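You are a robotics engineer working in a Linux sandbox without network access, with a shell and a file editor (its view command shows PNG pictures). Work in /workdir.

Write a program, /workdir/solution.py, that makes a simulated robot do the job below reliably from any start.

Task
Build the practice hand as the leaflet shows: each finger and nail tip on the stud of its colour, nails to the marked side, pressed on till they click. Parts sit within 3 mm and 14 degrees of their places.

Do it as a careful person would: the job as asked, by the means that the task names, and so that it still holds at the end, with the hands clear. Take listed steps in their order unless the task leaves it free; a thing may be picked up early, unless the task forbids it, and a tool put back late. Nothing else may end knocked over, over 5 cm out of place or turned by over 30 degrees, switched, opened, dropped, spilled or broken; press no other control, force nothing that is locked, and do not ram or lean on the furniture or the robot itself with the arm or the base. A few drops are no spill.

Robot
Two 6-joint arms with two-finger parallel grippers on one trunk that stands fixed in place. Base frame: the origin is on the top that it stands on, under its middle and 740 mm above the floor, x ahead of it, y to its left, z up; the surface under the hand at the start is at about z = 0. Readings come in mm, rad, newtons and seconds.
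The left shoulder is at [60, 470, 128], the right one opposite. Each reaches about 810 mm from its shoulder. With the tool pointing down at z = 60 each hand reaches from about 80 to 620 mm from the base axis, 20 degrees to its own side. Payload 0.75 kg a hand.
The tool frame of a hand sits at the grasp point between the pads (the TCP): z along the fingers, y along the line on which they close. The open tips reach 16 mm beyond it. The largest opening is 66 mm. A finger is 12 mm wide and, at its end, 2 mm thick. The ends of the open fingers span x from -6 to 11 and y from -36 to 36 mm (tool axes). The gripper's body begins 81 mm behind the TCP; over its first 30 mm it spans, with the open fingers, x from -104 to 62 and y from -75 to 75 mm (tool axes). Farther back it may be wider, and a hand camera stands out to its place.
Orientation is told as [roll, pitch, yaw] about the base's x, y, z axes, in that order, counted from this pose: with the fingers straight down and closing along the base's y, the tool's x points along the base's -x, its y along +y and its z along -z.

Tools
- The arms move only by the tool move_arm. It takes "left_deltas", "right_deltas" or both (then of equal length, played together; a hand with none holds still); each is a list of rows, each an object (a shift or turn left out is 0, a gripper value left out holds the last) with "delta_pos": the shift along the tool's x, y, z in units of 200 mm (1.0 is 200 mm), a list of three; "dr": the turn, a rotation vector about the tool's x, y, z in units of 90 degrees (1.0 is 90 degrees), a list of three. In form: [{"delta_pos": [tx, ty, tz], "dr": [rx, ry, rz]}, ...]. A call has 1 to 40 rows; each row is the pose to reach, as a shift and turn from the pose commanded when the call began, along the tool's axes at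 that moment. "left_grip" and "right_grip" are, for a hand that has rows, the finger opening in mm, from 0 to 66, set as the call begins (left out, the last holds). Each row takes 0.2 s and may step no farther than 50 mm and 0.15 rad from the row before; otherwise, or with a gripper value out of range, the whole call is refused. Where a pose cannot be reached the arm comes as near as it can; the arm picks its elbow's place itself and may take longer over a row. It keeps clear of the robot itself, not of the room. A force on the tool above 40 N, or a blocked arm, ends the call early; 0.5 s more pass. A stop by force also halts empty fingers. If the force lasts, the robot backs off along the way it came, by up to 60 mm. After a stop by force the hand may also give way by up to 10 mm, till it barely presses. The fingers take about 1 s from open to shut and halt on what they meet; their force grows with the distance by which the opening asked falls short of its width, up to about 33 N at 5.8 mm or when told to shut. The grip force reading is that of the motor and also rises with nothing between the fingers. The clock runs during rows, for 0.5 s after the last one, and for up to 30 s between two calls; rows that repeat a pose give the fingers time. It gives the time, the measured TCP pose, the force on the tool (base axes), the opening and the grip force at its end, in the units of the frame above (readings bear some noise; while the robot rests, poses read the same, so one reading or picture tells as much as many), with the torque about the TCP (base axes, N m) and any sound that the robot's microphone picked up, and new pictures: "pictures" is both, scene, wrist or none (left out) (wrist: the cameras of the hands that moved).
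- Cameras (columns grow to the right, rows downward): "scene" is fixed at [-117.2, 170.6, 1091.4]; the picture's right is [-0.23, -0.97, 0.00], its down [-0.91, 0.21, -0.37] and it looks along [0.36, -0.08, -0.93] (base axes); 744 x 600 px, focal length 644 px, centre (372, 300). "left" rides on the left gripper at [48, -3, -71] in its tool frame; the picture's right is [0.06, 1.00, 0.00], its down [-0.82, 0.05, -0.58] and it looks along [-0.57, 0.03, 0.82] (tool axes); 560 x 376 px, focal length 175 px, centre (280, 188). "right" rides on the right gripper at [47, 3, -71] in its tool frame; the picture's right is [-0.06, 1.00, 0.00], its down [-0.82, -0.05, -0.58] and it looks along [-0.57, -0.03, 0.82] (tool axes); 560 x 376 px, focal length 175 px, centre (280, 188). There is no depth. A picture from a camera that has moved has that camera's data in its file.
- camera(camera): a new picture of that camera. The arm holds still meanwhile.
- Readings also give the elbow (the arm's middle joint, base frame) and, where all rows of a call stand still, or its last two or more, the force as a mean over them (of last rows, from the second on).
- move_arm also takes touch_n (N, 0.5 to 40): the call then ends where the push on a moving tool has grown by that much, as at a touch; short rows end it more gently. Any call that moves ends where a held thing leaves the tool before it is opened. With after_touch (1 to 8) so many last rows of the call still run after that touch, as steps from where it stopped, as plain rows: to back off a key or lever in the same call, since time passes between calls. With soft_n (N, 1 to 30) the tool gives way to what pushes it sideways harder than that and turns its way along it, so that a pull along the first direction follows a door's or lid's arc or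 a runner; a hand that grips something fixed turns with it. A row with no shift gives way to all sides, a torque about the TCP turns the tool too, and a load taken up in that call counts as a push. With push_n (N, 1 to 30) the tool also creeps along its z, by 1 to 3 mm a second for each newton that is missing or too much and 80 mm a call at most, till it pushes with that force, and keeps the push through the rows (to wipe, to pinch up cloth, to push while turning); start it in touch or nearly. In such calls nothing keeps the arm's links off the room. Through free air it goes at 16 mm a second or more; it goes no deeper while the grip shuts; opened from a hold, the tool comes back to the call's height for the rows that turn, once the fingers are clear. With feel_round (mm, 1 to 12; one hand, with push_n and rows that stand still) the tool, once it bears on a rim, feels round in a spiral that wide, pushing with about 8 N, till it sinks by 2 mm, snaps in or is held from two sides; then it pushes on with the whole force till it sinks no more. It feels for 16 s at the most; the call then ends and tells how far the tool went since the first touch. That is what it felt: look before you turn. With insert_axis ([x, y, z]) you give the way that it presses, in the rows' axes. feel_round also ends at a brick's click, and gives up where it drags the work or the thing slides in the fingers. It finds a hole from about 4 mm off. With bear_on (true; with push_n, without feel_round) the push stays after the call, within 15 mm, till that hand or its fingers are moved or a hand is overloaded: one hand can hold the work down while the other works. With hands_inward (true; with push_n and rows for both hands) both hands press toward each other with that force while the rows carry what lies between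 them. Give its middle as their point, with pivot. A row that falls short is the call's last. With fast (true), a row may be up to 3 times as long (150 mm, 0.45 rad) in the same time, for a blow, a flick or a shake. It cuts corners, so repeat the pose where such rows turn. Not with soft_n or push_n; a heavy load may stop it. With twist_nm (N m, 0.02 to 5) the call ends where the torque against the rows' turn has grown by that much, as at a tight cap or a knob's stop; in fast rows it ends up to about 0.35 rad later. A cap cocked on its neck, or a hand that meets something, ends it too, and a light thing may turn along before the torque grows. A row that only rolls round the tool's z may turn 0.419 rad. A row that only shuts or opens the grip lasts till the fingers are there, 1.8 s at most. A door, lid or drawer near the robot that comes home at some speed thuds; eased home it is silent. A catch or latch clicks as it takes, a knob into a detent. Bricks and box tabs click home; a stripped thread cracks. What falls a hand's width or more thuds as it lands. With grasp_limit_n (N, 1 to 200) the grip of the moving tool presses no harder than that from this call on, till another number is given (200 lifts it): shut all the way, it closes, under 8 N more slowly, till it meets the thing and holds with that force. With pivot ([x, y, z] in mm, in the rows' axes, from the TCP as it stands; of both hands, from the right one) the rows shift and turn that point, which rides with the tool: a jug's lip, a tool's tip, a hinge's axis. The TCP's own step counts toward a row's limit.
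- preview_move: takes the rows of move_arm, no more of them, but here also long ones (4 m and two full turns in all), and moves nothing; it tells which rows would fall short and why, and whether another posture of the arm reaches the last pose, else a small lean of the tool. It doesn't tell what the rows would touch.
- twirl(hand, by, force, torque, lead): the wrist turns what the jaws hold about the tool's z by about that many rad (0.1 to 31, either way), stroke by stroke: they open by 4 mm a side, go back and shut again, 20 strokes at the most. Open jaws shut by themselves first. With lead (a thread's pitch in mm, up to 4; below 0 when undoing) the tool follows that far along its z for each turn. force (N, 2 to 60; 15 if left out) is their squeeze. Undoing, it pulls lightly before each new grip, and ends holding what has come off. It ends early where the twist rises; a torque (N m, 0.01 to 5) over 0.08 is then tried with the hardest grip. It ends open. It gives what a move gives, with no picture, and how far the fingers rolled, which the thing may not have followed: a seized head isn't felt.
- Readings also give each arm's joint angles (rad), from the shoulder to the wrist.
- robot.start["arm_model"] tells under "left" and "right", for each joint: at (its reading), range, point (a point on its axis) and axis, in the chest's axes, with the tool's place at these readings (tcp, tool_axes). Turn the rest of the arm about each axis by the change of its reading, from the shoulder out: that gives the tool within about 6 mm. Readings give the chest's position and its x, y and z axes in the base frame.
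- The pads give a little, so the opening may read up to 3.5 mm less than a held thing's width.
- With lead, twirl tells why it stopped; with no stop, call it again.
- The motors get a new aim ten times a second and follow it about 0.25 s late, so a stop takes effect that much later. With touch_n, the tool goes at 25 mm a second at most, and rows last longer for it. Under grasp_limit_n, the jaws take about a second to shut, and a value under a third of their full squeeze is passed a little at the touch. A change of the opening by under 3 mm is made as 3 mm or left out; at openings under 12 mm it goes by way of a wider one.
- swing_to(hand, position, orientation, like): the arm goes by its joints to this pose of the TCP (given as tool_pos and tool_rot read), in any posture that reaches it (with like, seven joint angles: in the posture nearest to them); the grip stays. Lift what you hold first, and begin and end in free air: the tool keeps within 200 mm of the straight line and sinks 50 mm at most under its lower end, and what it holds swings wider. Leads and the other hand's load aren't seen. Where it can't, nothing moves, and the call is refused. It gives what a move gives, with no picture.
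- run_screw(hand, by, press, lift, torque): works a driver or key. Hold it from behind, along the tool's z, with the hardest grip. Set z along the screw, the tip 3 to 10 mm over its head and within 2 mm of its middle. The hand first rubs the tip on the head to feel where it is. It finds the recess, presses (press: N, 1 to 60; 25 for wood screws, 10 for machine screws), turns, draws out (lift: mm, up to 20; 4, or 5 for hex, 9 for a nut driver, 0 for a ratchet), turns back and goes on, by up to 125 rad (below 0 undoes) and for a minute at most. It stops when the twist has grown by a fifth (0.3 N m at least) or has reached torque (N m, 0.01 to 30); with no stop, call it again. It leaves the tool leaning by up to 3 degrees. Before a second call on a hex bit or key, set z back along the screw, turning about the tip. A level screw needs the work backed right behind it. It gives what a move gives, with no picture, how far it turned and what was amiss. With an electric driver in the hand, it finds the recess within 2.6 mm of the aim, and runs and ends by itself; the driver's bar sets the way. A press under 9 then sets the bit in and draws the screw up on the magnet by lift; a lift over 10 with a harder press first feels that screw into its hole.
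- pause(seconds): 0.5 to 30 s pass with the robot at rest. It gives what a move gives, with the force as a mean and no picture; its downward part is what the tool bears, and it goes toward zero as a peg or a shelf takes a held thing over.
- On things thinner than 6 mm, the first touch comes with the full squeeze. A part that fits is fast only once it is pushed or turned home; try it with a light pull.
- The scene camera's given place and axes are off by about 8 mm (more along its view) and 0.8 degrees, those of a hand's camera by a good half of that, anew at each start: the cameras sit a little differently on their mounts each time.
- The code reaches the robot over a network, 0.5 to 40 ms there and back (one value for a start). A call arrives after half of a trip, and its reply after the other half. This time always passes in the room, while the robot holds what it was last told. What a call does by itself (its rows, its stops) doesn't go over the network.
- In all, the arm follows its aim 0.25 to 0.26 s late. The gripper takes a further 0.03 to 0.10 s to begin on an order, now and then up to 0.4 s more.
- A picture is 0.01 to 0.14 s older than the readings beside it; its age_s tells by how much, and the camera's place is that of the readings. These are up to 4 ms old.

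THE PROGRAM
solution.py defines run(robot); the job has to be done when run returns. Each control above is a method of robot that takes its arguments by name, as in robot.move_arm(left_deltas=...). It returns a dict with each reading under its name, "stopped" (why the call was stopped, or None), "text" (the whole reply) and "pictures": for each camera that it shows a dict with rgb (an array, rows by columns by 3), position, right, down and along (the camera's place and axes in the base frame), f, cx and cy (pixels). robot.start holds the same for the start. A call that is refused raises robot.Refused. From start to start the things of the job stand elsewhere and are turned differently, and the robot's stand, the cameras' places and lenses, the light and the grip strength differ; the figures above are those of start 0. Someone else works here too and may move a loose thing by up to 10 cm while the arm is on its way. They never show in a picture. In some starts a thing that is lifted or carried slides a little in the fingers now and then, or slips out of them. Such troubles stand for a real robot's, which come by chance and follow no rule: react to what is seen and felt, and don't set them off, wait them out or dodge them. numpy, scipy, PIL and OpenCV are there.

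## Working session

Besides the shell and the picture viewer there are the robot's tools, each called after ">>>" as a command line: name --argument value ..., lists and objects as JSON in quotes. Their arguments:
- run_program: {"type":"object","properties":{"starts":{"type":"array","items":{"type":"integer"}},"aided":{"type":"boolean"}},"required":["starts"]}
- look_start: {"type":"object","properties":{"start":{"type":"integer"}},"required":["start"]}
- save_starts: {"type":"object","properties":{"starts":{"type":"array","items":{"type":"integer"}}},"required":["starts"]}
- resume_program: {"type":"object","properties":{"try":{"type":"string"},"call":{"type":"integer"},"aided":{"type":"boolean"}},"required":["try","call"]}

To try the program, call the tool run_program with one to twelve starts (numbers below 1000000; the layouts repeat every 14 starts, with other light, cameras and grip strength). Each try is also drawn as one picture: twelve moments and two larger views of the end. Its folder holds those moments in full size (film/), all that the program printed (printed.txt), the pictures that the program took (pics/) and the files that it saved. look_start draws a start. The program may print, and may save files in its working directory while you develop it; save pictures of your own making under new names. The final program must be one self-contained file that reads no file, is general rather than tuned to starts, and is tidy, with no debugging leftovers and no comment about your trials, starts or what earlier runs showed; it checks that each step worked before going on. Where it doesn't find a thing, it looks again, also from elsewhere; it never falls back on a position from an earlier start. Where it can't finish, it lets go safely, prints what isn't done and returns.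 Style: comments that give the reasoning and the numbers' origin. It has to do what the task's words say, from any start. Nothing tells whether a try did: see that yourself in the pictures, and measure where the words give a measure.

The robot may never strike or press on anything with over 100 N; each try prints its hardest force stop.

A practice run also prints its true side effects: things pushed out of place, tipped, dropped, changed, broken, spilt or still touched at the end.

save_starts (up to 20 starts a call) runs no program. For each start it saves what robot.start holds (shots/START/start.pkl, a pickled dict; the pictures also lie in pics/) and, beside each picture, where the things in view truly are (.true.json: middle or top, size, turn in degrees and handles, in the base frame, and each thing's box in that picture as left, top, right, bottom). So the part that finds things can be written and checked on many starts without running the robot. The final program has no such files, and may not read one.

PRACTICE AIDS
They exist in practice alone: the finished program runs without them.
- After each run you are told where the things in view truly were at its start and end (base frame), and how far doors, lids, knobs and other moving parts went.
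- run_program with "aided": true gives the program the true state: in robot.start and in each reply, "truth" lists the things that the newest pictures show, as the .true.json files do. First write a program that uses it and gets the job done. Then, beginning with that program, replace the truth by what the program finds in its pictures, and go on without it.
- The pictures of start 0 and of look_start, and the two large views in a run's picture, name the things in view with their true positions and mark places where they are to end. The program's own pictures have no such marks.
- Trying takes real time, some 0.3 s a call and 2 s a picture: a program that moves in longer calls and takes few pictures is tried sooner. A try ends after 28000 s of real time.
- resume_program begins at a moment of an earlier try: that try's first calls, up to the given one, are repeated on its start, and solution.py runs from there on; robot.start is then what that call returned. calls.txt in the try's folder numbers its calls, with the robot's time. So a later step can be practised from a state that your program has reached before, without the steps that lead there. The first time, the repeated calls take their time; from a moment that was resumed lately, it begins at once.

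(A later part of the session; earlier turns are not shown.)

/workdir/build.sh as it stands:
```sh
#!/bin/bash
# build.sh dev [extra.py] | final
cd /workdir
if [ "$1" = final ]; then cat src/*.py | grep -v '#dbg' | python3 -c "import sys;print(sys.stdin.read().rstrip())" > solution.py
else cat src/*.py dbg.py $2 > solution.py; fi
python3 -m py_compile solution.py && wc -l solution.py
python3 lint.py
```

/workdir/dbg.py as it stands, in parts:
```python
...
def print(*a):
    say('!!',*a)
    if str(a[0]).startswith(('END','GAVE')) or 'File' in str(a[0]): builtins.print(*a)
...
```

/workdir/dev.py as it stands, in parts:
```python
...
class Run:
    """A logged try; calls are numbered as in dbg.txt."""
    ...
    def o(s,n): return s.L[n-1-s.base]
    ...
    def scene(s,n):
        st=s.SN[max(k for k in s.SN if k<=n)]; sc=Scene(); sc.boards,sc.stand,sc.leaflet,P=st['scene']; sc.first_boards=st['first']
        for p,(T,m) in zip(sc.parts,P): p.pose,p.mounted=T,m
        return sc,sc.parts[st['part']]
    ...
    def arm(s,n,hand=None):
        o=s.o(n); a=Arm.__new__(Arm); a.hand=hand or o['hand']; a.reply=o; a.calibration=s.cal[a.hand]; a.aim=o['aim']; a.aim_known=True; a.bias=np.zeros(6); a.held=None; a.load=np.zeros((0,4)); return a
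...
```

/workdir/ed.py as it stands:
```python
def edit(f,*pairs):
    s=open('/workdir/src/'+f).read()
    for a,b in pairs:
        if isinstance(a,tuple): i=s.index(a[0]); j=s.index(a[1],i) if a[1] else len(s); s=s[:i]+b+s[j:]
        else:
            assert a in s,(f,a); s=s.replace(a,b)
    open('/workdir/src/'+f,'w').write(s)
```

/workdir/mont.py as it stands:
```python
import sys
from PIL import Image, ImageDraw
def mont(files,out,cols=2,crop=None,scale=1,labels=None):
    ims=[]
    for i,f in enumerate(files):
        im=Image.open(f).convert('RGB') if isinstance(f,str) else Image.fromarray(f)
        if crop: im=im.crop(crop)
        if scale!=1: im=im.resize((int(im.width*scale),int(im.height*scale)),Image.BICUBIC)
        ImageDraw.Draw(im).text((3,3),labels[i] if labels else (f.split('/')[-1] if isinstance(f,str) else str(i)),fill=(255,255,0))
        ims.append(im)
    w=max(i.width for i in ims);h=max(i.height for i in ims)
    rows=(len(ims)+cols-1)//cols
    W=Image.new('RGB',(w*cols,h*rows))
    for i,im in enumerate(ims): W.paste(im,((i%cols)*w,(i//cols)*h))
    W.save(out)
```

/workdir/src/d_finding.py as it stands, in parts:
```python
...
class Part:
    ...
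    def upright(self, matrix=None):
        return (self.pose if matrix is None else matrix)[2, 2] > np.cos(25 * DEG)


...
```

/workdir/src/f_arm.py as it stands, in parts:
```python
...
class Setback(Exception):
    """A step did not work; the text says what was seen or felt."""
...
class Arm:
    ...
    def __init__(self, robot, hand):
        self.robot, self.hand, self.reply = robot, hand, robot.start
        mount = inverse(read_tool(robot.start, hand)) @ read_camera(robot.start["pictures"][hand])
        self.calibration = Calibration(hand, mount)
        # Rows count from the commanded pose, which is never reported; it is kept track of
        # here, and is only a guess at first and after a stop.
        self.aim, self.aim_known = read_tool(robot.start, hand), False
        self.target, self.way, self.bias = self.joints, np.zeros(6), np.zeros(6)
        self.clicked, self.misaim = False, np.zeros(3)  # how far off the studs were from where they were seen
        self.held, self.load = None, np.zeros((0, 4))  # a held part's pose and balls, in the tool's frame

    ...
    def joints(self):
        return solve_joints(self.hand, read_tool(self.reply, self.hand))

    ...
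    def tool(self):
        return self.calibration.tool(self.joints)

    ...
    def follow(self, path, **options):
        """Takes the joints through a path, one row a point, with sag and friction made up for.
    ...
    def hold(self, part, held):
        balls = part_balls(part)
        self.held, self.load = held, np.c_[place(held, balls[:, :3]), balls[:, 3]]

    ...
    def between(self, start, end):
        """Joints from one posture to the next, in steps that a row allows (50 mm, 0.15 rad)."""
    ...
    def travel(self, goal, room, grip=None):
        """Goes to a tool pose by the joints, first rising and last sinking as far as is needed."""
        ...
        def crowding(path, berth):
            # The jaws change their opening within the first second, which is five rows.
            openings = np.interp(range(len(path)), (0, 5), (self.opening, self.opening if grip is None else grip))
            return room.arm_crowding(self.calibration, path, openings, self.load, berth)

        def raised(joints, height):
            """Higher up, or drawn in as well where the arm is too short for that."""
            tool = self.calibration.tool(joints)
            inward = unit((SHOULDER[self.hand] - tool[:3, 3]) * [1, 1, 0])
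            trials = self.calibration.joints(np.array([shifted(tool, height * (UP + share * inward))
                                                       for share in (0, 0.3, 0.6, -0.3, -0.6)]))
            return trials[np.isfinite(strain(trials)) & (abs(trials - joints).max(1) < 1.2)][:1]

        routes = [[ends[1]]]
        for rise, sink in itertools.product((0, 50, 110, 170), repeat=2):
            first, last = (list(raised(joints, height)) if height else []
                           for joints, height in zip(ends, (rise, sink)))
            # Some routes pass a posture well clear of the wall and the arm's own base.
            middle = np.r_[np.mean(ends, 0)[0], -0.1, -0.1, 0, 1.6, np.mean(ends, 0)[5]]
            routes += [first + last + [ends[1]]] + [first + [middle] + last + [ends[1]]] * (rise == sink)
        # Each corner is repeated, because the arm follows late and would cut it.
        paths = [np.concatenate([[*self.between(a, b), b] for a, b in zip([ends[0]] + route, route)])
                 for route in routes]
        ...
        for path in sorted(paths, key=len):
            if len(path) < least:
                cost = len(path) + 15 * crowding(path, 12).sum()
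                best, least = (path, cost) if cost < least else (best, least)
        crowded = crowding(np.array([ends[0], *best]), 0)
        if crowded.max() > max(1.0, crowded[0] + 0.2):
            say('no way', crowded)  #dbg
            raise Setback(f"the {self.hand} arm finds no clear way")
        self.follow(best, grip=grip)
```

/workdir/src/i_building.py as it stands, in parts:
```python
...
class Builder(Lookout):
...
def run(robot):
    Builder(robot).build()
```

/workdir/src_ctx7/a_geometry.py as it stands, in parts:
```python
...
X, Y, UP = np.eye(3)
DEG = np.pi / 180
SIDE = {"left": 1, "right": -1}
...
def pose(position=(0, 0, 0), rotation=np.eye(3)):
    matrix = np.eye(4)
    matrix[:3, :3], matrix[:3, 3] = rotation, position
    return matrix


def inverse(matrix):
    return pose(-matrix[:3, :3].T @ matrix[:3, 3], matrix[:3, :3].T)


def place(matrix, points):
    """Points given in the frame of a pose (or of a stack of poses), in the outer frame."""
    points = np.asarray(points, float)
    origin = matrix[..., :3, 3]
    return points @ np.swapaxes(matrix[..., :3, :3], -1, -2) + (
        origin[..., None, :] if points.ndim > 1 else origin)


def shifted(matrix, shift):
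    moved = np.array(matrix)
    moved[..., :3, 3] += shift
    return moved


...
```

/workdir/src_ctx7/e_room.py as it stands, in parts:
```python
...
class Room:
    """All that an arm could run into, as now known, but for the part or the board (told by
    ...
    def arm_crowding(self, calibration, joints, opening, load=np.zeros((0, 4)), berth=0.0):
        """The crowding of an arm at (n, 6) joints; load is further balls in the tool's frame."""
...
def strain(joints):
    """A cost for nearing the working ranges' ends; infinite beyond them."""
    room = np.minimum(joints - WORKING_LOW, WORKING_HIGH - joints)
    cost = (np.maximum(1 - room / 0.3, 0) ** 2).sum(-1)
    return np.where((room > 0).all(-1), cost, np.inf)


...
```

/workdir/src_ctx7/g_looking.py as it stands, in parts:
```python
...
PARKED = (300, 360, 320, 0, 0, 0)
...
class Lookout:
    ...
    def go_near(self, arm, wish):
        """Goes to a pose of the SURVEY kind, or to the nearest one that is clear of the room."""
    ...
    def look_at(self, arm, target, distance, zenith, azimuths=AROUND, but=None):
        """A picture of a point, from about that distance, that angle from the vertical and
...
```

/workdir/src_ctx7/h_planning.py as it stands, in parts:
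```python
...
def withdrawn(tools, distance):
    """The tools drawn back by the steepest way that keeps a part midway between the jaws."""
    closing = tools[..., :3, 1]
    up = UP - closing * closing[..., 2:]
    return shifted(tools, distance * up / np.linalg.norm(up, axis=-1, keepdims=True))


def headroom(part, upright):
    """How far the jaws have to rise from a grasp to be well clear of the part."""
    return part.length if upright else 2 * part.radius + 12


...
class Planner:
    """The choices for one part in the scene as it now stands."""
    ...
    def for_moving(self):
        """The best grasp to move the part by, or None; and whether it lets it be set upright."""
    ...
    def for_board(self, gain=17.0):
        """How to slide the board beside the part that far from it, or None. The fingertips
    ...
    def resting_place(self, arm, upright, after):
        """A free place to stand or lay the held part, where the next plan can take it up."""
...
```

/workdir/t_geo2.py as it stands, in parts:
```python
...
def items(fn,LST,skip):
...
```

```bash
cd /workdir && cat > t_gf.py <<'E'
import pickle,glob,numpy as np,sys
for d in sorted(glob.glob('runs/0[12][0-9]_start*/slim.pkl')):
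    try: L=pickle.load(open(d,'rb'))[0]
    except Exception as e: continue
    f={h:[o[h+'_gripper_force'] for o in L if o['hand']==h and o['held'] is not None] for h in('left','right')}
    w={h:[o[h+'_grip_width'] for o in L if o['hand']==h and o['held'] is not None] for h in('left','right')}
    print(d.split('/')[1],{h:(round(float(np.median(v)),1),round(float(np.median(w[h])),1)) for h,v in f.items() if v})
E
python3 t_gf.py; sed -n 1,110p src/c_shapes.py
```

```text
019_start14 {'left': (33.0, 15.6), 'right': (33.0, 15.8)}
019_start16 {'left': (33.0, 15.0), 'right': (33.0, 15.2)}
019_start19 {'left': (33.0, 18.0), 'right': (33.0, 17.2)}
019_start20 {'left': (33.0, 15.6)}
019_start22 {'left': (31.9, 15.7), 'right': (31.9, 17.3)}
019_start23 {'left': (33.0, 15.5), 'right': (33.0, 14.9)}
019_start25 {'left': (27.0, 16.1), 'right': (26.9, 15.2)}
020_start28 {'left': (33.0, 16.4), 'right': (33.0, 15.6)}
020_start34 {'left': (31.0, 17.8), 'right': (31.0, 17.2)}
020_start36 {'left': (31.1, 18.1), 'right': (31.0, 17.1)}
020_start40 {'left': (32.9, 13.8), 'right': (32.9, 17.0)}
020_start41 {}
021_start26 {'left': (32.0, 16.3), 'right': (32.0, 17.0)}
021_start28 {'left': (33.0, 16.4), 'right': (33.0, 15.6)}
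021_start31 {'left': (25.0, 14.1)}
021_start34 {'left': (31.0, 18.0)}
021_start37 {'left': (33.0, 15.5)}
# --------------------------------------------------------------------------------------
# What the things look like, and fitting their shapes to pictures
# --------------------------------------------------------------------------------------

# Seen from NEUTRAL, each colour's chroma lies in a fan: its direction and half its width
# in degrees, and how far out it begins (wood is yellowish, the table greenish).
NEUTRAL = np.array([0.17, 0.0], np.float32)
COLOURS = {"red": (-3, 25, 0.24), "yellow": (270, 16, 0.38), "green": (215, 28, 0.2),
           "blue": (105, 26, 0.18), "purple": (57, 21, 0.18)}
PAINT, SKIN = (255, 255), (0, 255)  # the two layers of a drawing: coloured, and there at all


def ramp(value, low, high):
    return np.clip((value - low) / (high - low), 0, 1)


def mask(view, name):
    """How surely each pixel shows the named colour, or skin."""
    if name not in view.masks:
        if name == "skin":
            red, blue = np.moveaxis(view.chroma, -1, 0)
            sure = ramp(red, 0.08, 0.18) * ramp(blue + 0.2 * red, -0.11, -0.05)
        else:
            hue, fan, onset = COLOURS[name]
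            along, across = np.moveaxis((view.chroma - NEUTRAL) @ turn(hue * DEG * UP)[:2, :2], -1, 0)
            sure = ramp(along, onset, onset + 0.3) * ramp(np.tan(fan * DEG) * along - abs(across), -0.06, 0)
        view.masks[name] = (255 * sure * ramp(view.brightness, 18, 32)).astype(np.uint8)
    return view.masks[name]


# A gripper finger's cross-sections: tool z, from x, to x, and its inner and outer face
# counted from half the opening. Measured by showing one hand to the other's camera.
JAW = np.array([[16.2, -1.6, 8.6, 0, 2], [0, -7, 14, 1, 10.5], [-30, -26, 22, 3, 26.5],
                [-42, -30, 29, 4, 30], [-52, -22, 21, 4.5, 30], [-71, -21, 20, 5, 30]])


def clear_of_hand(view):
    """A mask of where the picture shows the world, not the hand's own fingers."""
    if "clear" not in view.masks:
        view.masks["clear"] = np.full(view.size[::-1], 255, np.uint8)
        for side in (1, -1):
            hide(view, place(view.tool, [[x, side * (view.opening / 2 + y), z]
                                         for z, *rest in JAW[:5] for x in rest[:2] for y in rest[2:]]))
    return view.masks["clear"]


def hide(view, corners):
    """Leaves out of a view a thing with these corners, and what lies behind it."""
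    ahead = corners[(corners - view.eye) @ view.camera[:3, 2] > 5]
    if len(ahead):
        hull = cv2.convexHull(view.project(ahead).astype(np.int32))
        cv2.fillConvexPoly(clear_of_hand(view), hull, 0)
        cv2.polylines(clear_of_hand(view), [hull], True, 0, 4)


class Shape:
    """Convex pieces, each (corners, layer values, anchor); the nearest anchor is drawn last."""

    def __init__(self, pieces, colours):
        self.pieces, self.colours = pieces, set(colours)
        self.corners = np.concatenate([corners for corners, _, _ in pieces])
        self.ends = np.cumsum([0] + [len(corners) for corners, _, _ in pieces])
        self.anchors = np.array([anchor for _, _, anchor in pieces], float)
        self.middle = (self.corners.min(0) + self.corners.max(0)) / 2
        self.reach = np.linalg.norm(self.corners - self.middle, axis=1).max()

    def moved(self, matrix):
        return Shape([(place(matrix, corners), values, place(matrix, anchor))
                      for corners, values, anchor in self.pieces], self.colours)

    def __add__(self, other):
        return Shape(self.pieces + other.pieces, self.colours | other.colours)


def turned(profile, values, flat=np.inf):
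    """A piece turned about z from (radius, height) pairs, cut off beyond y = flat."""
    angles = np.arange(20) * np.pi / 10
    corners = np.concatenate([np.c_[radius * np.cos(angles), np.minimum(radius * np.sin(angles), flat),
                                    np.full(20, height)] for radius, height in profile])
    return corners, values, corners[:, 2].mean() * UP


# All sizes were fitted to close pictures. Each thing's z runs up its axis from its foot,
# and its -y is the nail side. Finger and nail tip: (radius, length), in the leaflet's order.
FINGERS = {"red": (10, 40), "yellow": (8.5, 54), "green": (9, 63), "blue": (8.5, 58), "purple": (7.5, 44)}
NAILS = {"red": (9, 42), "yellow": (8, 38), "green": (8.5, 40), "blue": (8, 37), "purple": (7, 35)}
COLLARS = {"red": (-64.9, 0, 70), "yellow": (-34.5, 0, 104), "green": (-11.5, 0, 104),
           "blue": (11.5, 0, 104), "purple": (34.5, 0, 104)}
STUD_HEIGHT, BAND_HEIGHT, KNUCKLE = 10.0, 11.0, 0.565  # the knuckle as a share of the body


def stud(foot):
    """The D-shaped stud; its flat faces away from the nail side."""
    corners, values, anchor = turned([(3.4, foot), (3.4, foot + 8.5)], PAINT, 1.5)
    return np.concatenate([corners, turned([(2.4, foot + STUD_HEIGHT)], PAINT, 0.5)[0]]), values, anchor


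def finger_shape(colour):
    radius, length = FINGERS[colour]
    top = length - STUD_HEIGHT
    body = [(radius - 0.6, BAND_HEIGHT), (radius - 0.4, KNUCKLE * top), (radius - 1.2, top)]
    return Shape([turned([(radius - 0.6, 0), body[0]], PAINT), turned(body, SKIN), stud(top)], [colour])


def nail_shape(colour):
    """A domed tip, and a pointed shell on its nail side, drawn as four strips."""
    radius, length = NAILS[colour]
    rise = 1.1 * radius
    dome = [((radius - 1) * np.cos(a), length - 12.5 - rise + rise * np.sin(a)) for a in (0, 0.5, 0.9, 1.3)]
    pieces = [turned([(radius - 1, 0)] + dome, SKIN)]
```

```bash
cd /workdir && cp -r src src_ctx8 && grep -h -E "!!" runs/019_start*/dbg.txt runs/020_start*/dbg.txt runs/021_start*/dbg.txt 2>/dev/null | sed -E 's/^#[0-9]+ !! //; s/The (red|yellow|green|blue|purple) /The X /; s/[0-9]+/N/g' | cut -c1-110 | sort | uniq -c | sort -rn | head -40; ls runs/019_start16; grep -n -B12 -A3 "no way" runs/019_start16/printed.txt runs/019_start16/dbg.txt 2>/dev/null | cut -d: -f2- | cut -c1-220 | sed 's/runs.019_start16.//' | head -60
```

```text
     22 The X finger: the left arm finds no clear way.
     17 END calls N real N cpu N mounted N failures N
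     16 The X nail tip: it is not where it was.
     10 The X finger: it is not to be seen.
      9 GAVE UP
      7 The X nail tip: it is not to be seen.
      7 The X finger: left out.
      7 The X finger: it has shifted too far in the jaws.
      6 The X nail tip: it did not click home.
      6 The X finger: it did not click home.
      5 While setting the yellow nail tip down: the right arm stopped in row N (right hand): the force on the tool pas
      5 The X nail tip: the stand is not where it was.
      3 While setting the yellow nail tip down: there is no place to set it down.
      3 The X nail tip: the right arm finds no clear way.
      3 The X nail tip: it has shifted too far in the jaws.
      3 The X finger: the left arm fell short.
      2 While setting the red nail tip down: there is no place to set it down.
      2 While setting the red nail tip down: the right arm finds no clear way.
      2 The X nail tip: it does not go onto its stud.
      2 The X finger: it is not where it was.
      2 The X finger: it does not go onto its stud.
      1 While setting the red finger down: the left arm stopped in row N (left hand): the held thing left the tool; th
      1 The X finger: the left arm stopped in row N (left hand): the held thing left the tool; the commanded pose is n
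      1 The X finger: the left arm stopped in row N (left hand): the force on the tool passed its limit at N N (the re
      1 One view is left out: the right arm finds no clear way.
calls.txt
dbg.txt
film
film.png
pics
printed.txt
slim.pkl
snap.pkl
solution.py
v
```

```bash
cd /workdir && grep -c -E "no clear way" runs/0[12]*/dbg.txt | grep -v ":0"; grep -E "^#5[0-5][0-9] " runs/019_start16/dbg.txt | sed 's/  */ /g' | cut -c1-170 | head -50; grep -l "passed its limit\|force on the tool" runs/0[12]*/dbg.txt
```

```text
runs/019_start14/dbg.txt:1
runs/019_start16/dbg.txt:4
runs/019_start19/dbg.txt:1
runs/019_start22/dbg.txt:11
runs/019_start23/dbg.txt:1
runs/019_start25/dbg.txt:10
#509 board off plan [-9.2 0.1] 0.1 total [ 8.2 -0.2] -0.3 ERR [ 0.2 -0. ]
#509 == inspect Nr
#514 inspect Nr 0.90 [ 10. -206. 8.] tilt 93 ERR [ 0.4 -0.1 0.4] tilt -6
#514 move Nr 5.9 False
#514 plan right lean 120 pinch [ 0.7 -0.4 12. ] open+9 roll -12
#517 hover 0.82 [1.7 1.8 0. ]
#517 hover Nr 0.90 [ 12. -204. 8.] tilt 93 ERR [2.2 1.8 0.4] tilt -6
#523 down [-4.5 -0.5 1.1] [-1.5, -0.1, 1.9]
#524 at grasp [-0.2 0.4 -0.6] [-1.3, -0.3, 3.7]
#525 width 17.6 12.5 19
#526 target [250. -95. 8.3]
#526 !! The red nail tip: the right arm finds no clear way.
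#526 !! While setting the red nail tip down: there is no place to set it down.
#526 target [250. -95. 8.3]
#526 !! While setting the red nail tip down: the right arm finds no clear way.
#526 target [ 4.7 -223.8 9.5]
#530 down [-0.3 0. 0.2] [0.3, -0.6, 9.0]
#532 == inspect Nr
#537 inspect Nr 0.84 [ 11. -206. 8.] tilt 93 ERR [1.6 0.2 0.4] tilt -6
#537 move Nr 4.9 False
#537 plan right lean 120 pinch [-0.2 0. 12. ] open+9 roll -0
#540 hover 0.78 [1. 1.1 0. ]
#540 hover Nr 0.84 [ 12. -205. 8.] tilt 93 ERR [2.7 1.3 0.4] tilt -6
#546 down [-3.4 -0.9 1.7] [-1.0, 0.1, 2.8]
#550 at grasp [-1.7 1.6 0.6] [0.2, 0.4, 2.3]
#551 width 17.6 12.5 19
#552 target [250. -95. 8.3]
#552 !! The red nail tip: the right arm finds no clear way.
#552 !! While setting the red nail tip down: there is no place to set it down.
#552 target [250. -95. 8.3]
#552 !! While setting the red nail tip down: the right arm finds no clear way.
#552 target [ 3.8 -223.7 9.5]
#559 down [-1. -0.6 -0.5] [0.6, -2.0, 5.3]
runs/019_start14/dbg.txt
runs/019_start16/dbg.txt
runs/019_start20/dbg.txt
runs/019_start25/dbg.txt
```

```bash
cd /workdir && cat dev.py mkres.py | head -70; grep -n -E "clear way" runs/019_start22/dbg.txt runs/019_start25/dbg.txt runs/019_start14/dbg.txt runs/019_start19/dbg.txt runs/019_start23/dbg.txt| cut -c1-140; grep -h "force on the tool" runs/0[12]*/dbg.txt | cut -c1-220 | head -20
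```

```text
import glob,pickle,time,json,sys
exec(compile(''.join(open(f).read() for f in sorted(glob.glob('/workdir/src/*.py'))),'SRC','exec'))
from mont import mont
np.set_printoptions(precision=2,suppress=True,linewidth=200)
def load_survey(path):
    L=[o for o in pickle.load(open(path,'rb')) if 'scene' not in o['pictures']]
    cal={}
    for h in SIDE:
        M=[inverse(read_tool(o,h))@read_camera(o['pictures'][h]) for o in L if h in o['pictures']]
        cal[h]=Calibration(h,pose(np.mean([m[:3,3] for m in M],0),Rotation.from_matrix([m[:3,:3] for m in M]).mean().as_matrix()))
    return L,cal,[View(cal[list(o['pictures'])[0]],o) for o in L]
def cached(s):
    c,B=pickle.load(open(f'/workdir/cache_cal{s}.pkl','rb')); cal={}
    for h,(m,x,t) in c.items(): cal[h]=Calibration(h,m); cal[h].set(x); cal[h].table_chroma=t
    return cal,B
def views_of(path,cal):
    V=[]
    for o in pickle.load(open(path,'rb')):
        h=list(o['pictures'])[0]
        if h in SIDE: V.append(View(cal[h],o)); V[-1].truth=o.get('truth',[]); V[-1].tag=o.get('tag')
    return V
def crop(im,u,v,r,s,gain=1.0):
    M=np.array([[s,0,s*(r-u+.5)-.5],[0,s,s*(r-v+.5)-.5]],float)
    return np.clip(cv2.warpAffine(im,M,(int(2*r*s),int(2*r*s)),flags=cv2.INTER_CUBIC)*float(gain),0,255).astype(np.uint8)
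def overlay(m,T,views,size=150):
    out=[]
    for w,v in zip(m.windows,views):
        im=np.clip(sample(v.rgb,w.pixels)*1.2,0,255).astype(np.uint8); d=w.draw(m.shape,T)
        S=2; im=cv2.resize(im,None,fx=S,fy=S,interpolation=cv2.INTER_CUBIC); d=cv2.resize(d,None,fx=S,fy=S)
        for c,col in((1,(255,255,255)),(0,(0,255,255))):
            cv2.drawContours(im,cv2.findContours((d[...,c]>.5).astype(np.uint8),cv2.RETR_LIST,cv2.CHAIN_APPROX_NONE)[0],-1,col,1)
        se=cv2.resize((np.dstack([w.seen[...,0],w.seen[...,1]*.6,(1-w.known[...,1]).clip(0,1)])*255).astype(np.uint8),None,fx=S,fy=S)
        out.append(cv2.resize(np.vstack([im,se]),(size,2*size),interpolation=cv2.INTER_AREA))
    return out
def load_run(path):
    L,c,B=pickle.load(open(path+'/log.pkl','rb')); cal={}
    for h,(m,x,t) in c.items(): cal[h]=Calibration(h,m); cal[h].set(x); cal[h].table_chroma=t
    V=[]
    for i,o in enumerate(L):
        if o['hand'] in o.get('pictures',{}):
            v=View(cal[o['hand']],o); v.truth=o.get('truth',[]); v.tag=o['tag']; v.n=i+1; V.append(v)
    return L,cal,B,V
from mklay import key as tkey
def pkey(p): return ('N' if p.is_nail else 'F')+p.colour[0]
class Run:
    """A logged try; calls are numbered as in dbg.txt."""
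    def __init__(s,name):
        s.d=f'/workdir/runs/{name}'; s.name=name; s.L,c,s.B=pickle.load(open(s.d+'/slim.pkl','rb')); s.SN,s.base=pickle.load(open(s.d+'/snap.pkl','rb')); s.cal={}
        for h,(m,x,t) in c.items(): s.cal[h]=Calibration(h,m); s.cal[h].set(x); s.cal[h].table_chroma=t
        s.W=list(s.SN.values())[0]['G']['W'] if s.SN else np.eye(4)
        s.pics=[i+1+s.base for i,o in enumerate(s.L) if o['hand'] in o.get('pictures',{})]
    def o(s,n): return s.L[n-1-s.base]
    def file(s,n):
        h=s.o(n)['hand']; fs=sorted((f for f in glob.glob(s.d+'/pics/*.png') if not f.split('/')[-1].startswith('000')),key=lambda f:int(f.split('/')[-1].split('_')[0]))
        f=fs[s.pics.index(n)]; assert h in f; return f
    def view(s,n):
        o=s.o(n); h=o['hand']; p=dict(o['pictures'][h],rgb=cv2.imread(s.file(n))[...,::-1].copy())
        v=View(s.cal[h],dict(o,pictures={h:p})); v.n=n; v.truth={tkey(t):t for t in o.get('truth') or []}; v.held=o['held']; v.tag=o['tag']; return v
    def scene(s,n):
        st=s.SN[max(k for k in s.SN if k<=n)]; sc=Scene(); sc.boards,sc.stand,sc.leaflet,P=st['scene']; sc.first_boards=st['first']
        for p,(T,m) in zip(sc.parts,P): p.pose,p.mounted=T,m
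        return sc,sc.parts[st['part']]
    def stand(s,v): t=v.truth['S']; return s.W@flat_pose(*t['centre'][:2],t['yaw']*DEG)@pose(7*X)
    def arm(s,n,hand=None):
        o=s.o(n); a=Arm.__new__(Arm); a.hand=hand or o['hand']; a.reply=o; a.calibration=s.cal[a.hand]; a.aim=o['aim']; a.aim_known=True; a.bias=np.zeros(6); a.held=None; a.load=np.zeros((0,4)); return a
RUNS19=['019_start%d'%s for s in (14,16,19,20,22,23,25)]
# mkres.py RUN CALL [only keys] [extra.py] : dev build that resumes from the snapshot at that call
import sys,pickle,base64,os
run,n=sys.argv[1],int(sys.argv[2]); S,_=pickle.load(open(f'runs/{run}/snap.pkl','rb'))
only=sys.argv[3] if len(sys.argv)>3 and sys.argv[3]!='-' else None; extra=open(sys.argv[4]).read() if len(sys.argv)>4 else 'first=None\n'
runs/019_start22/dbg.txt:77:#152 !! The green finger: the left arm finds no clear way.
runs/019_start22/dbg.txt:90:#175 !! The green finger: the left arm finds no clear way.
runs/019_start22/dbg.txt:95:#181 !! The green finger: the left arm finds no clear way.
runs/019_start22/dbg.txt:100:#187 !! The green finger: the left arm finds no clear way.
runs/019_start22/dbg.txt:105:#193 !! The green finger: the left arm finds no clear way.
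runs/019_start22/dbg.txt:110:#199 !! The green finger: the left arm finds no clear way.
runs/019_start22/dbg.txt:115:#205 !! The green finger: the left arm finds no clear way.
runs/019_start22/dbg.txt:120:#211 !! The green finger: the left arm finds no clear way.
runs/019_start22/dbg.txt:125:#217 !! The green finger: the left arm finds no clear way.
runs/019_start22/dbg.txt:130:#223 !! The green finger: the left arm finds no clear way.
runs/019_start22/dbg.txt:239:#434 !! The red nail tip: the right arm finds no clear way.
runs/019_start25/dbg.txt:190:#412 !! The purple finger: the left arm finds no clear way.
runs/019_start25/dbg.txt:195:#418 !! The purple finger: the left arm finds no clear way.
runs/019_start25/dbg.txt:208:#441 !! The purple finger: the left arm finds no clear way.
runs/019_start25/dbg.txt:213:#447 !! The purple finger: the left arm finds no clear way.
runs/019_start25/dbg.txt:218:#453 !! The purple finger: the left arm finds no clear way.
runs/019_start25/dbg.txt:223:#459 !! The purple finger: the left arm finds no clear way.
runs/019_start25/dbg.txt:228:#465 !! The purple finger: the left arm finds no clear way.
runs/019_start25/dbg.txt:233:#471 !! The purple finger: the left arm finds no clear way.
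runs/019_start25/dbg.txt:238:#477 !! The purple finger: the left arm finds no clear way.
runs/019_start25/dbg.txt:243:#483 !! The purple finger: the left arm finds no clear way.
runs/019_start14/dbg.txt:142:#283 !! The purple finger: the left arm finds no clear way.
runs/019_start19/dbg.txt:16:#60 !! The red finger: the left arm finds no clear way.
runs/019_start23/dbg.txt:176:#353 !! One view is left out: the right arm finds no clear way.
#592    >> right stopped in row 17 : the force on the tool passed its limit at 51 N (the readings are from after the stop)
#592 !! While setting the yellow nail tip down: the right arm stopped in row 17 (right hand): the force on the tool passed its limit at 51 N (the readings are from after the stop); the commanded pose is now the measured 
#594    >> right stopped in row 13 : the force on the tool passed its limit at 42 N (the readings are from after the stop)
#594 !! While setting the yellow nail tip down: the right arm stopped in row 13 (right hand): the force on the tool passed its limit at 42 N (the readings are from after the stop); the commanded pose is now the measured 
#701    >> right stopped in row 1 : the force on the tool passed its limit at 42 N (the readings are from after the stop)
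#701 !! While setting the yellow nail tip down: the right arm stopped in row 1 (right hand): the force on the tool passed its limit at 42 N (the readings are from after the stop); the commanded pose is now the measured o
#137    >> left stopped in row 1 : the force on the tool passed its limit at 40 N (the readings are from after the stop)
#137 !! The green finger: the left arm stopped in row 1 (left hand): the force on the tool passed its limit at 40 N (the readings are from after the stop); the commanded pose is now the measured one.
#696    >> right stopped in row 18 : the force on the tool passed its limit at 47 N (the readings are from after the stop)
#696 !! While setting the yellow nail tip down: the right arm stopped in row 18 (right hand): the force on the tool passed its limit at 47 N (the readings are from after the stop); the commanded pose is now the measured 
#698    >> right stopped in row 8 : the force on the tool passed its limit at 50 N (the readings are from after the stop)
#698 !! While setting the yellow nail tip down: the right arm stopped in row 8 (right hand): the force on the tool passed its limit at 50 N (the readings are from after the stop); the commanded pose is now the measured o
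```

```bash
cd /workdir && for s in 14 16 25; do echo == $s; grep -B11 -m1 "stopped in row.*force on the tool" runs/019_start$s/dbg.txt | sed 's/  */ /g' | cut -c1-190; done
```

```text
== 14
#582 >> right went: [-0.1, -0.5, -2.8]
#582 pressed [ 2.1 -0.5 4.2] [-1.5 -1.5 -0.6] F [ 0.4 -1. 5.7] t=1585 TRUE [0.8 0.2 5. ] tilt 1 yaw 9
#583 twisted [ 2.4 -0.8 1.5] [-2. -1.9 -0.8] F [ 1.9 -0.6 19.5] t=1587 TRUE [1.8 0.1 2. ] tilt 1 yaw 9
#584 twisted [ 2.8 -0.2 0.6] [-2.5 -2.3 6.7] F [ 0. -5. 23.3] t=1589 TRUE [1.8 0.1 2. ] tilt 1 yaw 13
#585 twisted [ 3.2 0.1 -2.9] [-2.9 -2.4 14.7] F [-2.5 -7. 22.9] t=1591 TRUE [1.8 0.1 2. ] tilt 0 yaw 15
#586 twisted [ 4.6 -1.5 -11.2] [-2.1 -2.9 -8.4] F [ 1.2 -2.5 23.5] t=1593 TRUE [1.8 0.1 2. ] tilt 0 yaw 11
#587 twisted [ 5.1 -2.5 -15.1] [ -2. -3. -16.6] F [ 1.1 -1.1 23.2] t=1595 TRUE [ 1.6 -0.9 2. ] tilt 0 yaw 9
#588 twisted [ 5. -3.4 -17.6] [ -2.2 -3.4 -24.6] F [ 3.3 0.4 23.8] t=1597 TRUE [ 1.6 -0.9 2. ] tilt 0 yaw 8
#589 twisted [ 5.2 1.2 -30.8] [-2.5 -2.7 21.9] F [-3.4 -8.4 22.9] t=1600 TRUE [ 1.6 -0.9 2. ] tilt 0 yaw 8
#591 !! The yellow nail tip: it did not click home.
#591 target [160. -74. 0.]
#592 >> right stopped in row 17 : the force on the tool passed its limit at 51 N (the readings are from after the stop)
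== 16
#685 twisted [-2.7 0.9 4.6] [0.4 1.7 0.1] F [ 0. -2.1 20.5] t=1883 TRUE [5.2 0. 8. ] tilt 22 yaw -17
#686 twisted [-2.7 0.8 1.7] [0.5 1.9 7.7] F [ 0.9 -3. 24.7] t=1885 TRUE [ 6.2 -1. 5. ] tilt 28 yaw -8
#687 twisted [-3.4 1.4 1.5] [ 1. 2.2 16. ] F [ 0.5 -2.1 26.7] t=1887 TRUE [6.2 0. 5. ] tilt 28 yaw 0
#688 twisted [-4.3 -3.9 -0.2] [ 0.4 2.3 -6.8] F [-0.7 -4.1 26.4] t=1889 TRUE [ 6.2 -1.9 5. ] tilt 29 yaw -8
#689 twisted [-5.3 -7.2 -0.3] [ -0. 2.4 -14.6] F [-2.1 -4.6 25.4] t=1891 TRUE [ 7. -1.9 5. ] tilt 29 yaw -9
#693 held -0.20 w 14.9 foot [-2.6 0.3 1. ] turn [ 0.2 -7.4 -4.8] [ 3. 3.7 -4. ] tilt -19
#695 held -0.27 w 14.9 foot [-2.9 0.4 0.8] turn [ 0.2 -8.7 -5.8] [ 2.1 3.8 -3.3] tilt -17
#695 stand -0.87 moved [ 2.6 2.5 -2.1] 6.5 [149.1 -36.2 0.7] -81.7 ERR [ 2.3 26.1 0.7] 26.9
#695 !! The yellow nail tip: the stand is not where it was.
#695 target [ 70. -92. 0.]
#697 held -0.01 w 14.9 foot [-2.3 0.4 1. ] turn [ 0.2 -6.7 -6.8] [ 6.3 -1.4 -4.5] tilt -19
#701 >> right stopped in row 1 : the force on the tool passed its limit at 42 N (the readings are from after the stop)
== 25
#684 twisted [ 3.5 -3.8 -5.3] [-3. -0.9 8.9] F [-0.1 3.2 18.2] t=1852 TRUE [15.3 -1.3 4. ] tilt 47 yaw -6
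#685 twisted [ 3.7 -3. -7.6] [-3.2 -0.9 16.8] F [-3. 0.6 26.8] t=1854 TRUE [15.6 1.6 3. ] tilt 47 yaw -2
#686 twisted [ 4.6 -4.1 -10.6] [-3.8 -1.1 -4.1] F [-0.1 -0.9 28.8] t=1856 TRUE [15.9 -2. 3. ] tilt 46 yaw 0
#687 twisted [ 4.5 -3.9 -10.7] [ -4. -1.3 -12.5] F [-1.3 -1.4 25.8] t=1858 TRUE [15.6 -2.1 3. ] tilt 44 yaw 4
#688 twisted [ 4.9 -3.9 -11.4] [ -4. -1.5 -20.9] F [-1.8 -3.5 23.7] t=1860 TRUE [14.7 -1. 3. ] tilt 42 yaw 6
#689 twisted [ 5.1 -4. -15.7] [-3.4 -1.4 22.2] F [-2.5 4.2 27. ] t=1863 TRUE [12.9 4.8 4. ] tilt 43 yaw 44
#693 held -0.21 w 11.5 foot [-3.3 0.5 -1.1] turn [ 0.1 -4.8 1.5] [ 3.1 -2.9 -17.8] tilt -39
#695 held -0.17 w 11.5 foot [-3.3 0.4 -0.6] turn [ 0.3 -4.1 3.8] [ 3.6 -4. -18.7] tilt -39
#695 stand -0.97 moved [ 2.7 3.4 -1.5] 5.2 [192.4 -64.7 -0.3] 148.8 ERR [ 21.2 -24.7 -0.3] 17.5
#695 !! The yellow nail tip: the stand is not where it was.
#695 target [ 268. -200. 20.]
#696 >> right stopped in row 18 : the force on the tool passed its limit at 47 N (the readings are from after the stop)
```

```bash
cd /workdir && export OMP_NUM_THREADS=1 OPENBLAS_NUM_THREADS=1 && cat > t_way.py <<'E'
from dev import *
import builtins
def say(*a): print(*a)
import dev; dev.say=say
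R=Run('019_start16'); n=526
sc,part=R.scene(n); arm=R.arm(n); arm.held=R.o(n)['held']; arm.hold(part,arm.held); part.pose=None
arm.follow=lambda path,**k: print('OK rows',len(path))
print(arm.joints, arm.tool[:3,3], arm.opening)
room=Room(sc)
print('start crowd',room.arm_crowding(arm.calibration,arm.joints[None],arm.opening,arm.load,0))
T=Planner(sc,part).resting_place(arm,False,None); goal=shifted(T@inverse(arm.held),30*UP); print(T[:3,3],arm.calibration.joints(goal))
try: arm.travel(goal,room)
except Setback as e: print(e)
for R_,n in ((Run('019_start22'),434),(Run('019_start19'),60),(Run('019_start23'),353)):
    print(R_.name); import subprocess
    print(subprocess.run("grep -B5 '^#%d !!' runs/%s/dbg.txt | cut -c1-150"%(n,R_.name),shell=True,capture_output=True,text=True).stdout)
E
python3 t_way.py
```

```text
[ 2.17 -0.19  0.91 -0.68  0.89  1.36] [  -4.18 -211.87   62.29] 17.6
start crowd [0.]
[250.  -95.    8.3] [ 0.98  0.17  0.51  0.6   0.56 -1.05]
no way [0.   0.   0.   0.03 1.4  1.4  0.36 0.   0.   0.   0.   0.   0.   0.   0.   0.   0.   0.   0.   0.   0.   0.   0.   0.   0.   0.   0.   0.   0.  ]
the right arm finds no clear way
019_start22
#425 !! The red nail tip: it is not where it was.
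#427 == inspect Nr
#432 inspect Nr 0.99 NONE true [19.0, -161.0, 41.0]
#432 !! The red nail tip: it is not where it was.
#434 == inspect Nr
#434 !! The red nail tip: the right arm finds no clear way.
#434 !! GAVE UP
#434 !! END calls 434 real 2404 cpu 178 mounted 4 failures 13

019_start19
#56    Np 0.65 [ 287. -173.    7.] tilt 90 ERR [-2.7 -2.2  0.8] tilt -9
#60 inspect Fr 0.92 [ 27. 124.  10.] tilt 90 ERR [-0.2  1.8 -0.3] tilt 1
#60 move Fr 8.2 False
#60 eased 3.9
#60 slide [201.1 166.8  18.2] [221.8 167.1  18.2]
#60 !! The red finger: the left arm finds no clear way.

019_start23
#338 move Nr 14.5 False
#338 eased 4.0
#338 slide [  37.6 -178.    18.2] [  25.5 -204.8   18.2]
#345 in [-0.5  0.3  0.1] [-0.3, 1.0, 1.3]
#346 slid [1.3 1.8 0.1] [0.8, 6.2, -0.9]
#353 !! One view is left out: the right arm finds no clear way.
```

```bash
cd /workdir && export OMP_NUM_THREADS=1 OPENBLAS_NUM_THREADS=1 && grep MOUNTED runs/019_start14/dbg.txt | sed 's/  */ /g'; python3 - <<'E'
from ed import edit
edit('f_arm.py',(("        routes = [[ends[1]]]\n","        self.follow(best, grip=grip)\n"),
'''        def best_path(routes):
            # Each corner is repeated, because the arm follows late and would cut it.
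            paths = [np.concatenate([[*self.between(a, b), b] for a, b in zip([ends[0]] + route, route)])
                     for route in routes]
            best, least = None, np.inf
            for path in sorted(paths, key=len):
                if len(path) < least and (cost := len(path) + 15 * crowding(path, 12).sum()) < least:
                    crowded = crowding(np.array([ends[0], *path]), 0)
                    if crowded.max() <= max(1.0, crowded[0] + 0.2):
                        best, least = path, cost
            return best

        firsts, lasts = ([[]] + [list(raised(joints, height)) for height in (50, 110, 170)] for joints in ends)
        # Some routes pass a posture well clear of the wall and the arm's own base.
        middle = np.r_[np.mean(ends, 0)[0], -0.1, -0.1, 0, 1.6, np.mean(ends, 0)[5]]
        best = best_path([first + last + ends[1:] for first in firsts for last in lasts]
                         + [first + [middle] + last + ends[1:] for first, last in zip(firsts, lasts)])
        if best is None:
            detours = self.chance.normal((middle + np.mean(ends, 0)) / 2, 0.4, (150, 6))
            best = best_path([firsts[i % 3] + [detour] + lasts[i // 3 % 3] + ends[1:]
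                              for i, detour in enumerate(detours[np.isfinite(strain(detours))])])
            say('detour', best is not None)  #dbg
        if best is None:
            raise Setback(f"the {self.hand} arm finds no clear way")
'''),
("        self.held, self.load = None, np.zeros((0, 4))  # a held","        self.chance = np.random.default_rng(0)\n        self.held, self.load = None, np.zeros((0, 4))  # a held"))
s=open('dev.py').read().replace("a.held=None; a.load","a.chance=np.random.default_rng(0); a.held=None; a.load"); open('dev.py','w').write(s)
E
cat > t_way.py <<'E'
from dev import *
def say(*a): print(*a)
import dev; dev.say=say
class Stop(Exception): pass
def fake(R,n):
    job=Builder.__new__(Builder); job.scene,part=R.scene(n); job.arms={}
    for h in SIDE:
        a=job.arms[h]=R.arm(n,h); a.follow=lambda path,**k: (print('  OK rows',len(path)))
        a.look=lambda *k: None
    job.busy=R.o(n)['hand']; return job,part
def attempt(f):
    t=time.time()
    try: f()
    except Setback as e: print('  ',e)
    print('  t %.1f'%(time.time()-t))
R=Run('019_start16'); n=526; job,part=fake(R,n); arm=job.arms['right']; arm.hold(part,R.o(n)['held']); part.pose=None
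T=Planner(job.scene,part).resting_place(arm,False,None)
attempt(lambda: arm.travel(shifted(T@inverse(arm.held),30*UP),Room(job.scene)))
R=Run('019_start22'); job,part=fake(R,434); print(part.name,part.pose is None, job.arms['right'].joints)
if part.pose is not None: attempt(lambda: job.look_at(job.arms['right'],place(part.pose,part.middle),115,(50 if part.upright() else 32)*DEG,but=part))
R=Run('019_start19'); job,part=fake(R,60); arm=job.arms['left']; print(arm.joints)
sl=Planner(job.scene,part,job.arms.values()).for_board()
attempt(lambda: arm.travel(shifted(sl.start,30*UP),Room(job.scene),0))
E
python3 t_way.py
```

```text
#90 MOUNTED Fr TRUE [ 1.6 -0. 0. ] tilt 0 yaw 2 real t=1048
#118 MOUNTED Fy TRUE [1.1 0.3 0. ] tilt 0 yaw 0 real t=1182
#183 MOUNTED Fg TRUE [0.8 0.5 0.5] tilt 0 yaw 2 real t=1455
#260 MOUNTED Fb TRUE [ 0.4 -0.3 0. ] tilt 0 yaw 0 real t=1787
#347 MOUNTED Fp TRUE [-0.8 0.2 0. ] tilt 0 yaw -4 real t=2097
#487 MOUNTED Nr TRUE [ 1.5 -0.1 0. ] tilt 0 yaw 4 real t=2610
  OK rows 27
  t 0.7
red nail tip True [ 1.93  0.1   0.41  0.04  0.93 -0.4 ]Traceback (most recent call last):
  File "/workdir/t_way.py", line 21, in <module>
    R=Run('019_start19'); job,part=fake(R,60); arm=job.arms['left']; print(arm.joints)
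                                   ~~~~^^^^^^
  File "/workdir/t_way.py", line 6, in fake
    job=Builder.__new__(Builder); job.scene,part=R.scene(n); job.arms={}
                                                 ~~~~~~~^^^
  File "/workdir/dev.py", line 60, in scene
    st=s.SN[max(k for k in s.SN if k<=n)]; sc=Scene(); sc.boards,sc.stand,sc.leaflet,P=st['scene']; sc.first_boards=st['first']
            ~~~^^^^^^^^^^^^^^^^^^^^^^^^^
ValueError: max() iterable argument is empty
```

```bash
cd /workdir && export OMP_NUM_THREADS=1 OPENBLAS_NUM_THREADS=1 && python3 - <<'E'
s=open('t_way.py').read()
s=s[:s.index("R=Run('019_start16')")]+'''
R=Run('019_start22'); job,part=fake(R,434); arm=job.arms['right']; job.scene.parts_unknown=False
attempt(lambda: job.go_near(arm,PARKED))
R=Run('019_start19'); print(sorted(R.SN)[:3]); R.SN[0]=R.SN[min(R.SN)]; job,part=fake(R,60); arm=job.arms['left']; print(arm.joints)
sl=Planner(job.scene,part,job.arms.values()).for_board()
attempt(lambda: arm.travel(shifted(sl.start,30*UP),Room(job.scene),0))
R=Run('019_start22'); print(sorted(R.SN)[:12])
'''
open('t_way.py','w').write(s)
E
python3 t_way.py; grep -E "^#(14[0-9]|15[0-2]|17[0-9]|18[01]) " runs/019_start22/dbg.txt | cut -c1-150; grep -E "^#(4[01][0-9]) " runs/019_start25/dbg.txt | cut -c1-150
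```

```text
detour True
  OK rows 24
  t 1.2
[62, 85, 111]
[-2.11  0.33  0.35  0.44  1.19  0.64]
detour True
  OK rows 34
  t 1.8
[65, 98, 114, 130, 148, 154, 171, 177, 183, 189, 195, 201]
#148 board off plan [-0.9 -1.6] -0.2 total [ -0.3 -18.8] -0.1 ERR [-0.3  1. ]
#148 == inspect Fg
#152 inspect Fg 0.74 [126. 348.   9.] tilt 90 ERR [ 2.1  0.9 -0.3] tilt 0
#152 move Fg 6.9 True
#152 plan left lean 60 pinch [-0.8 -0.  33.3] open+6 roll -0
#152 !! The green finger: the left arm finds no clear way.
#171 board off plan [-0.3 -1.1] 0.4 total [  6.3 -35.5] -1.3 ERR [0.3 0.4]
#171 == inspect Fg
#175 inspect Fg 0.75 [127. 349.   9.] tilt 90 ERR [ 2.3  1.1 -0.3] tilt -0
#175 move Fg 1.5 True
#175 plan left lean 52 pinch [-0.2 -0.  33.4] open+14 roll 0
#175 !! The green finger: the left arm finds no clear way.
#177 == inspect Fg
#181 inspect Fg 0.89 [126. 349.   9.] tilt 90 ERR [ 1.3  1.7 -0.3] tilt 0
#181 move Fg 2.2 True
#181 plan left lean 52 pinch [-0.2  0.  33.4] open+14 roll 0
#181 !! The green finger: the left arm finds no clear way.
#408 board off plan [ 2.7 -1. ] -1.2 total [ 2.9 -9.7] 3.4 ERR [-0.1  1.2]
#408 == inspect Fp
#412 inspect Fp 0.96 [127. 359.   7.] tilt 90 ERR [0.2 0.4 0.2] tilt 0
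#412 move Fp 6.5 True
#412 plan left lean 60 pinch [-2.8  0.  24.8] open+9 roll -0
#412 !! The purple finger: the left arm finds no clear way.
#414 == inspect Fp
#418 inspect Fp 0.84 [127. 359.   7.] tilt 90 ERR [0.  0.1 0.2] tilt 0
#418 move Fp 6.9 True
#418 plan left lean 60 pinch [-2.8 -0.  24.8] open+9 roll -0
#418 !! The purple finger: the left arm finds no clear way.
```

```bash
cd /workdir && export OMP_NUM_THREADS=1 OPENBLAS_NUM_THREADS=1 && python3 - <<'E'
s=open('t_way.py').read()
s=s[:s.index("R=Run('019_start22')")]+'''
for name,n,m in (('019_start22',181,183),('019_start25',418,435),('019_start25',412,414)):
    R=Run(name); m=min(k for k in R.SN if k>=n); job,part=fake(R,m); job.arms={h:R.arm(n,h) for h in SIDE}; arm=job.arms['left']; arm.follow=lambda path,**k: print('  OK rows',len(path))
    if part.pose is None: print('none'); continue
    plan,up=Planner(job.scene,part,job.arms.values()).for_moving()
    goal=withdrawn(part.pose@plan.grasp,headroom(part,False)); print(name,part.name,arm.joints,plan.arm.calibration.joints(goal))
    attempt(lambda: arm.travel(goal,Room(job.scene),plan.opening))
'''
open('t_way.py','w').write(s)
E
python3 t_way.py
```

```text
019_start22 green finger [-1.03 -0.58  1.15 -0.01  0.88  0.24] [-0.61 -0.04  0.9  -0.27  1.33 -0.33]
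  OK rows 17
  t 0.1
019_start25 purple finger [-1.14 -0.58  1.15  0.05  0.89 -0.25] [-1.36 -0.14  0.93  0.2   1.29  0.32]
  OK rows 14
  t 0.1
019_start25 purple finger [-0.77 -0.42  1.09  0.01  1.01  0.14] [-1.36 -0.14  0.93  0.2   1.28  0.32]
  OK rows 13
  t 0.1
```

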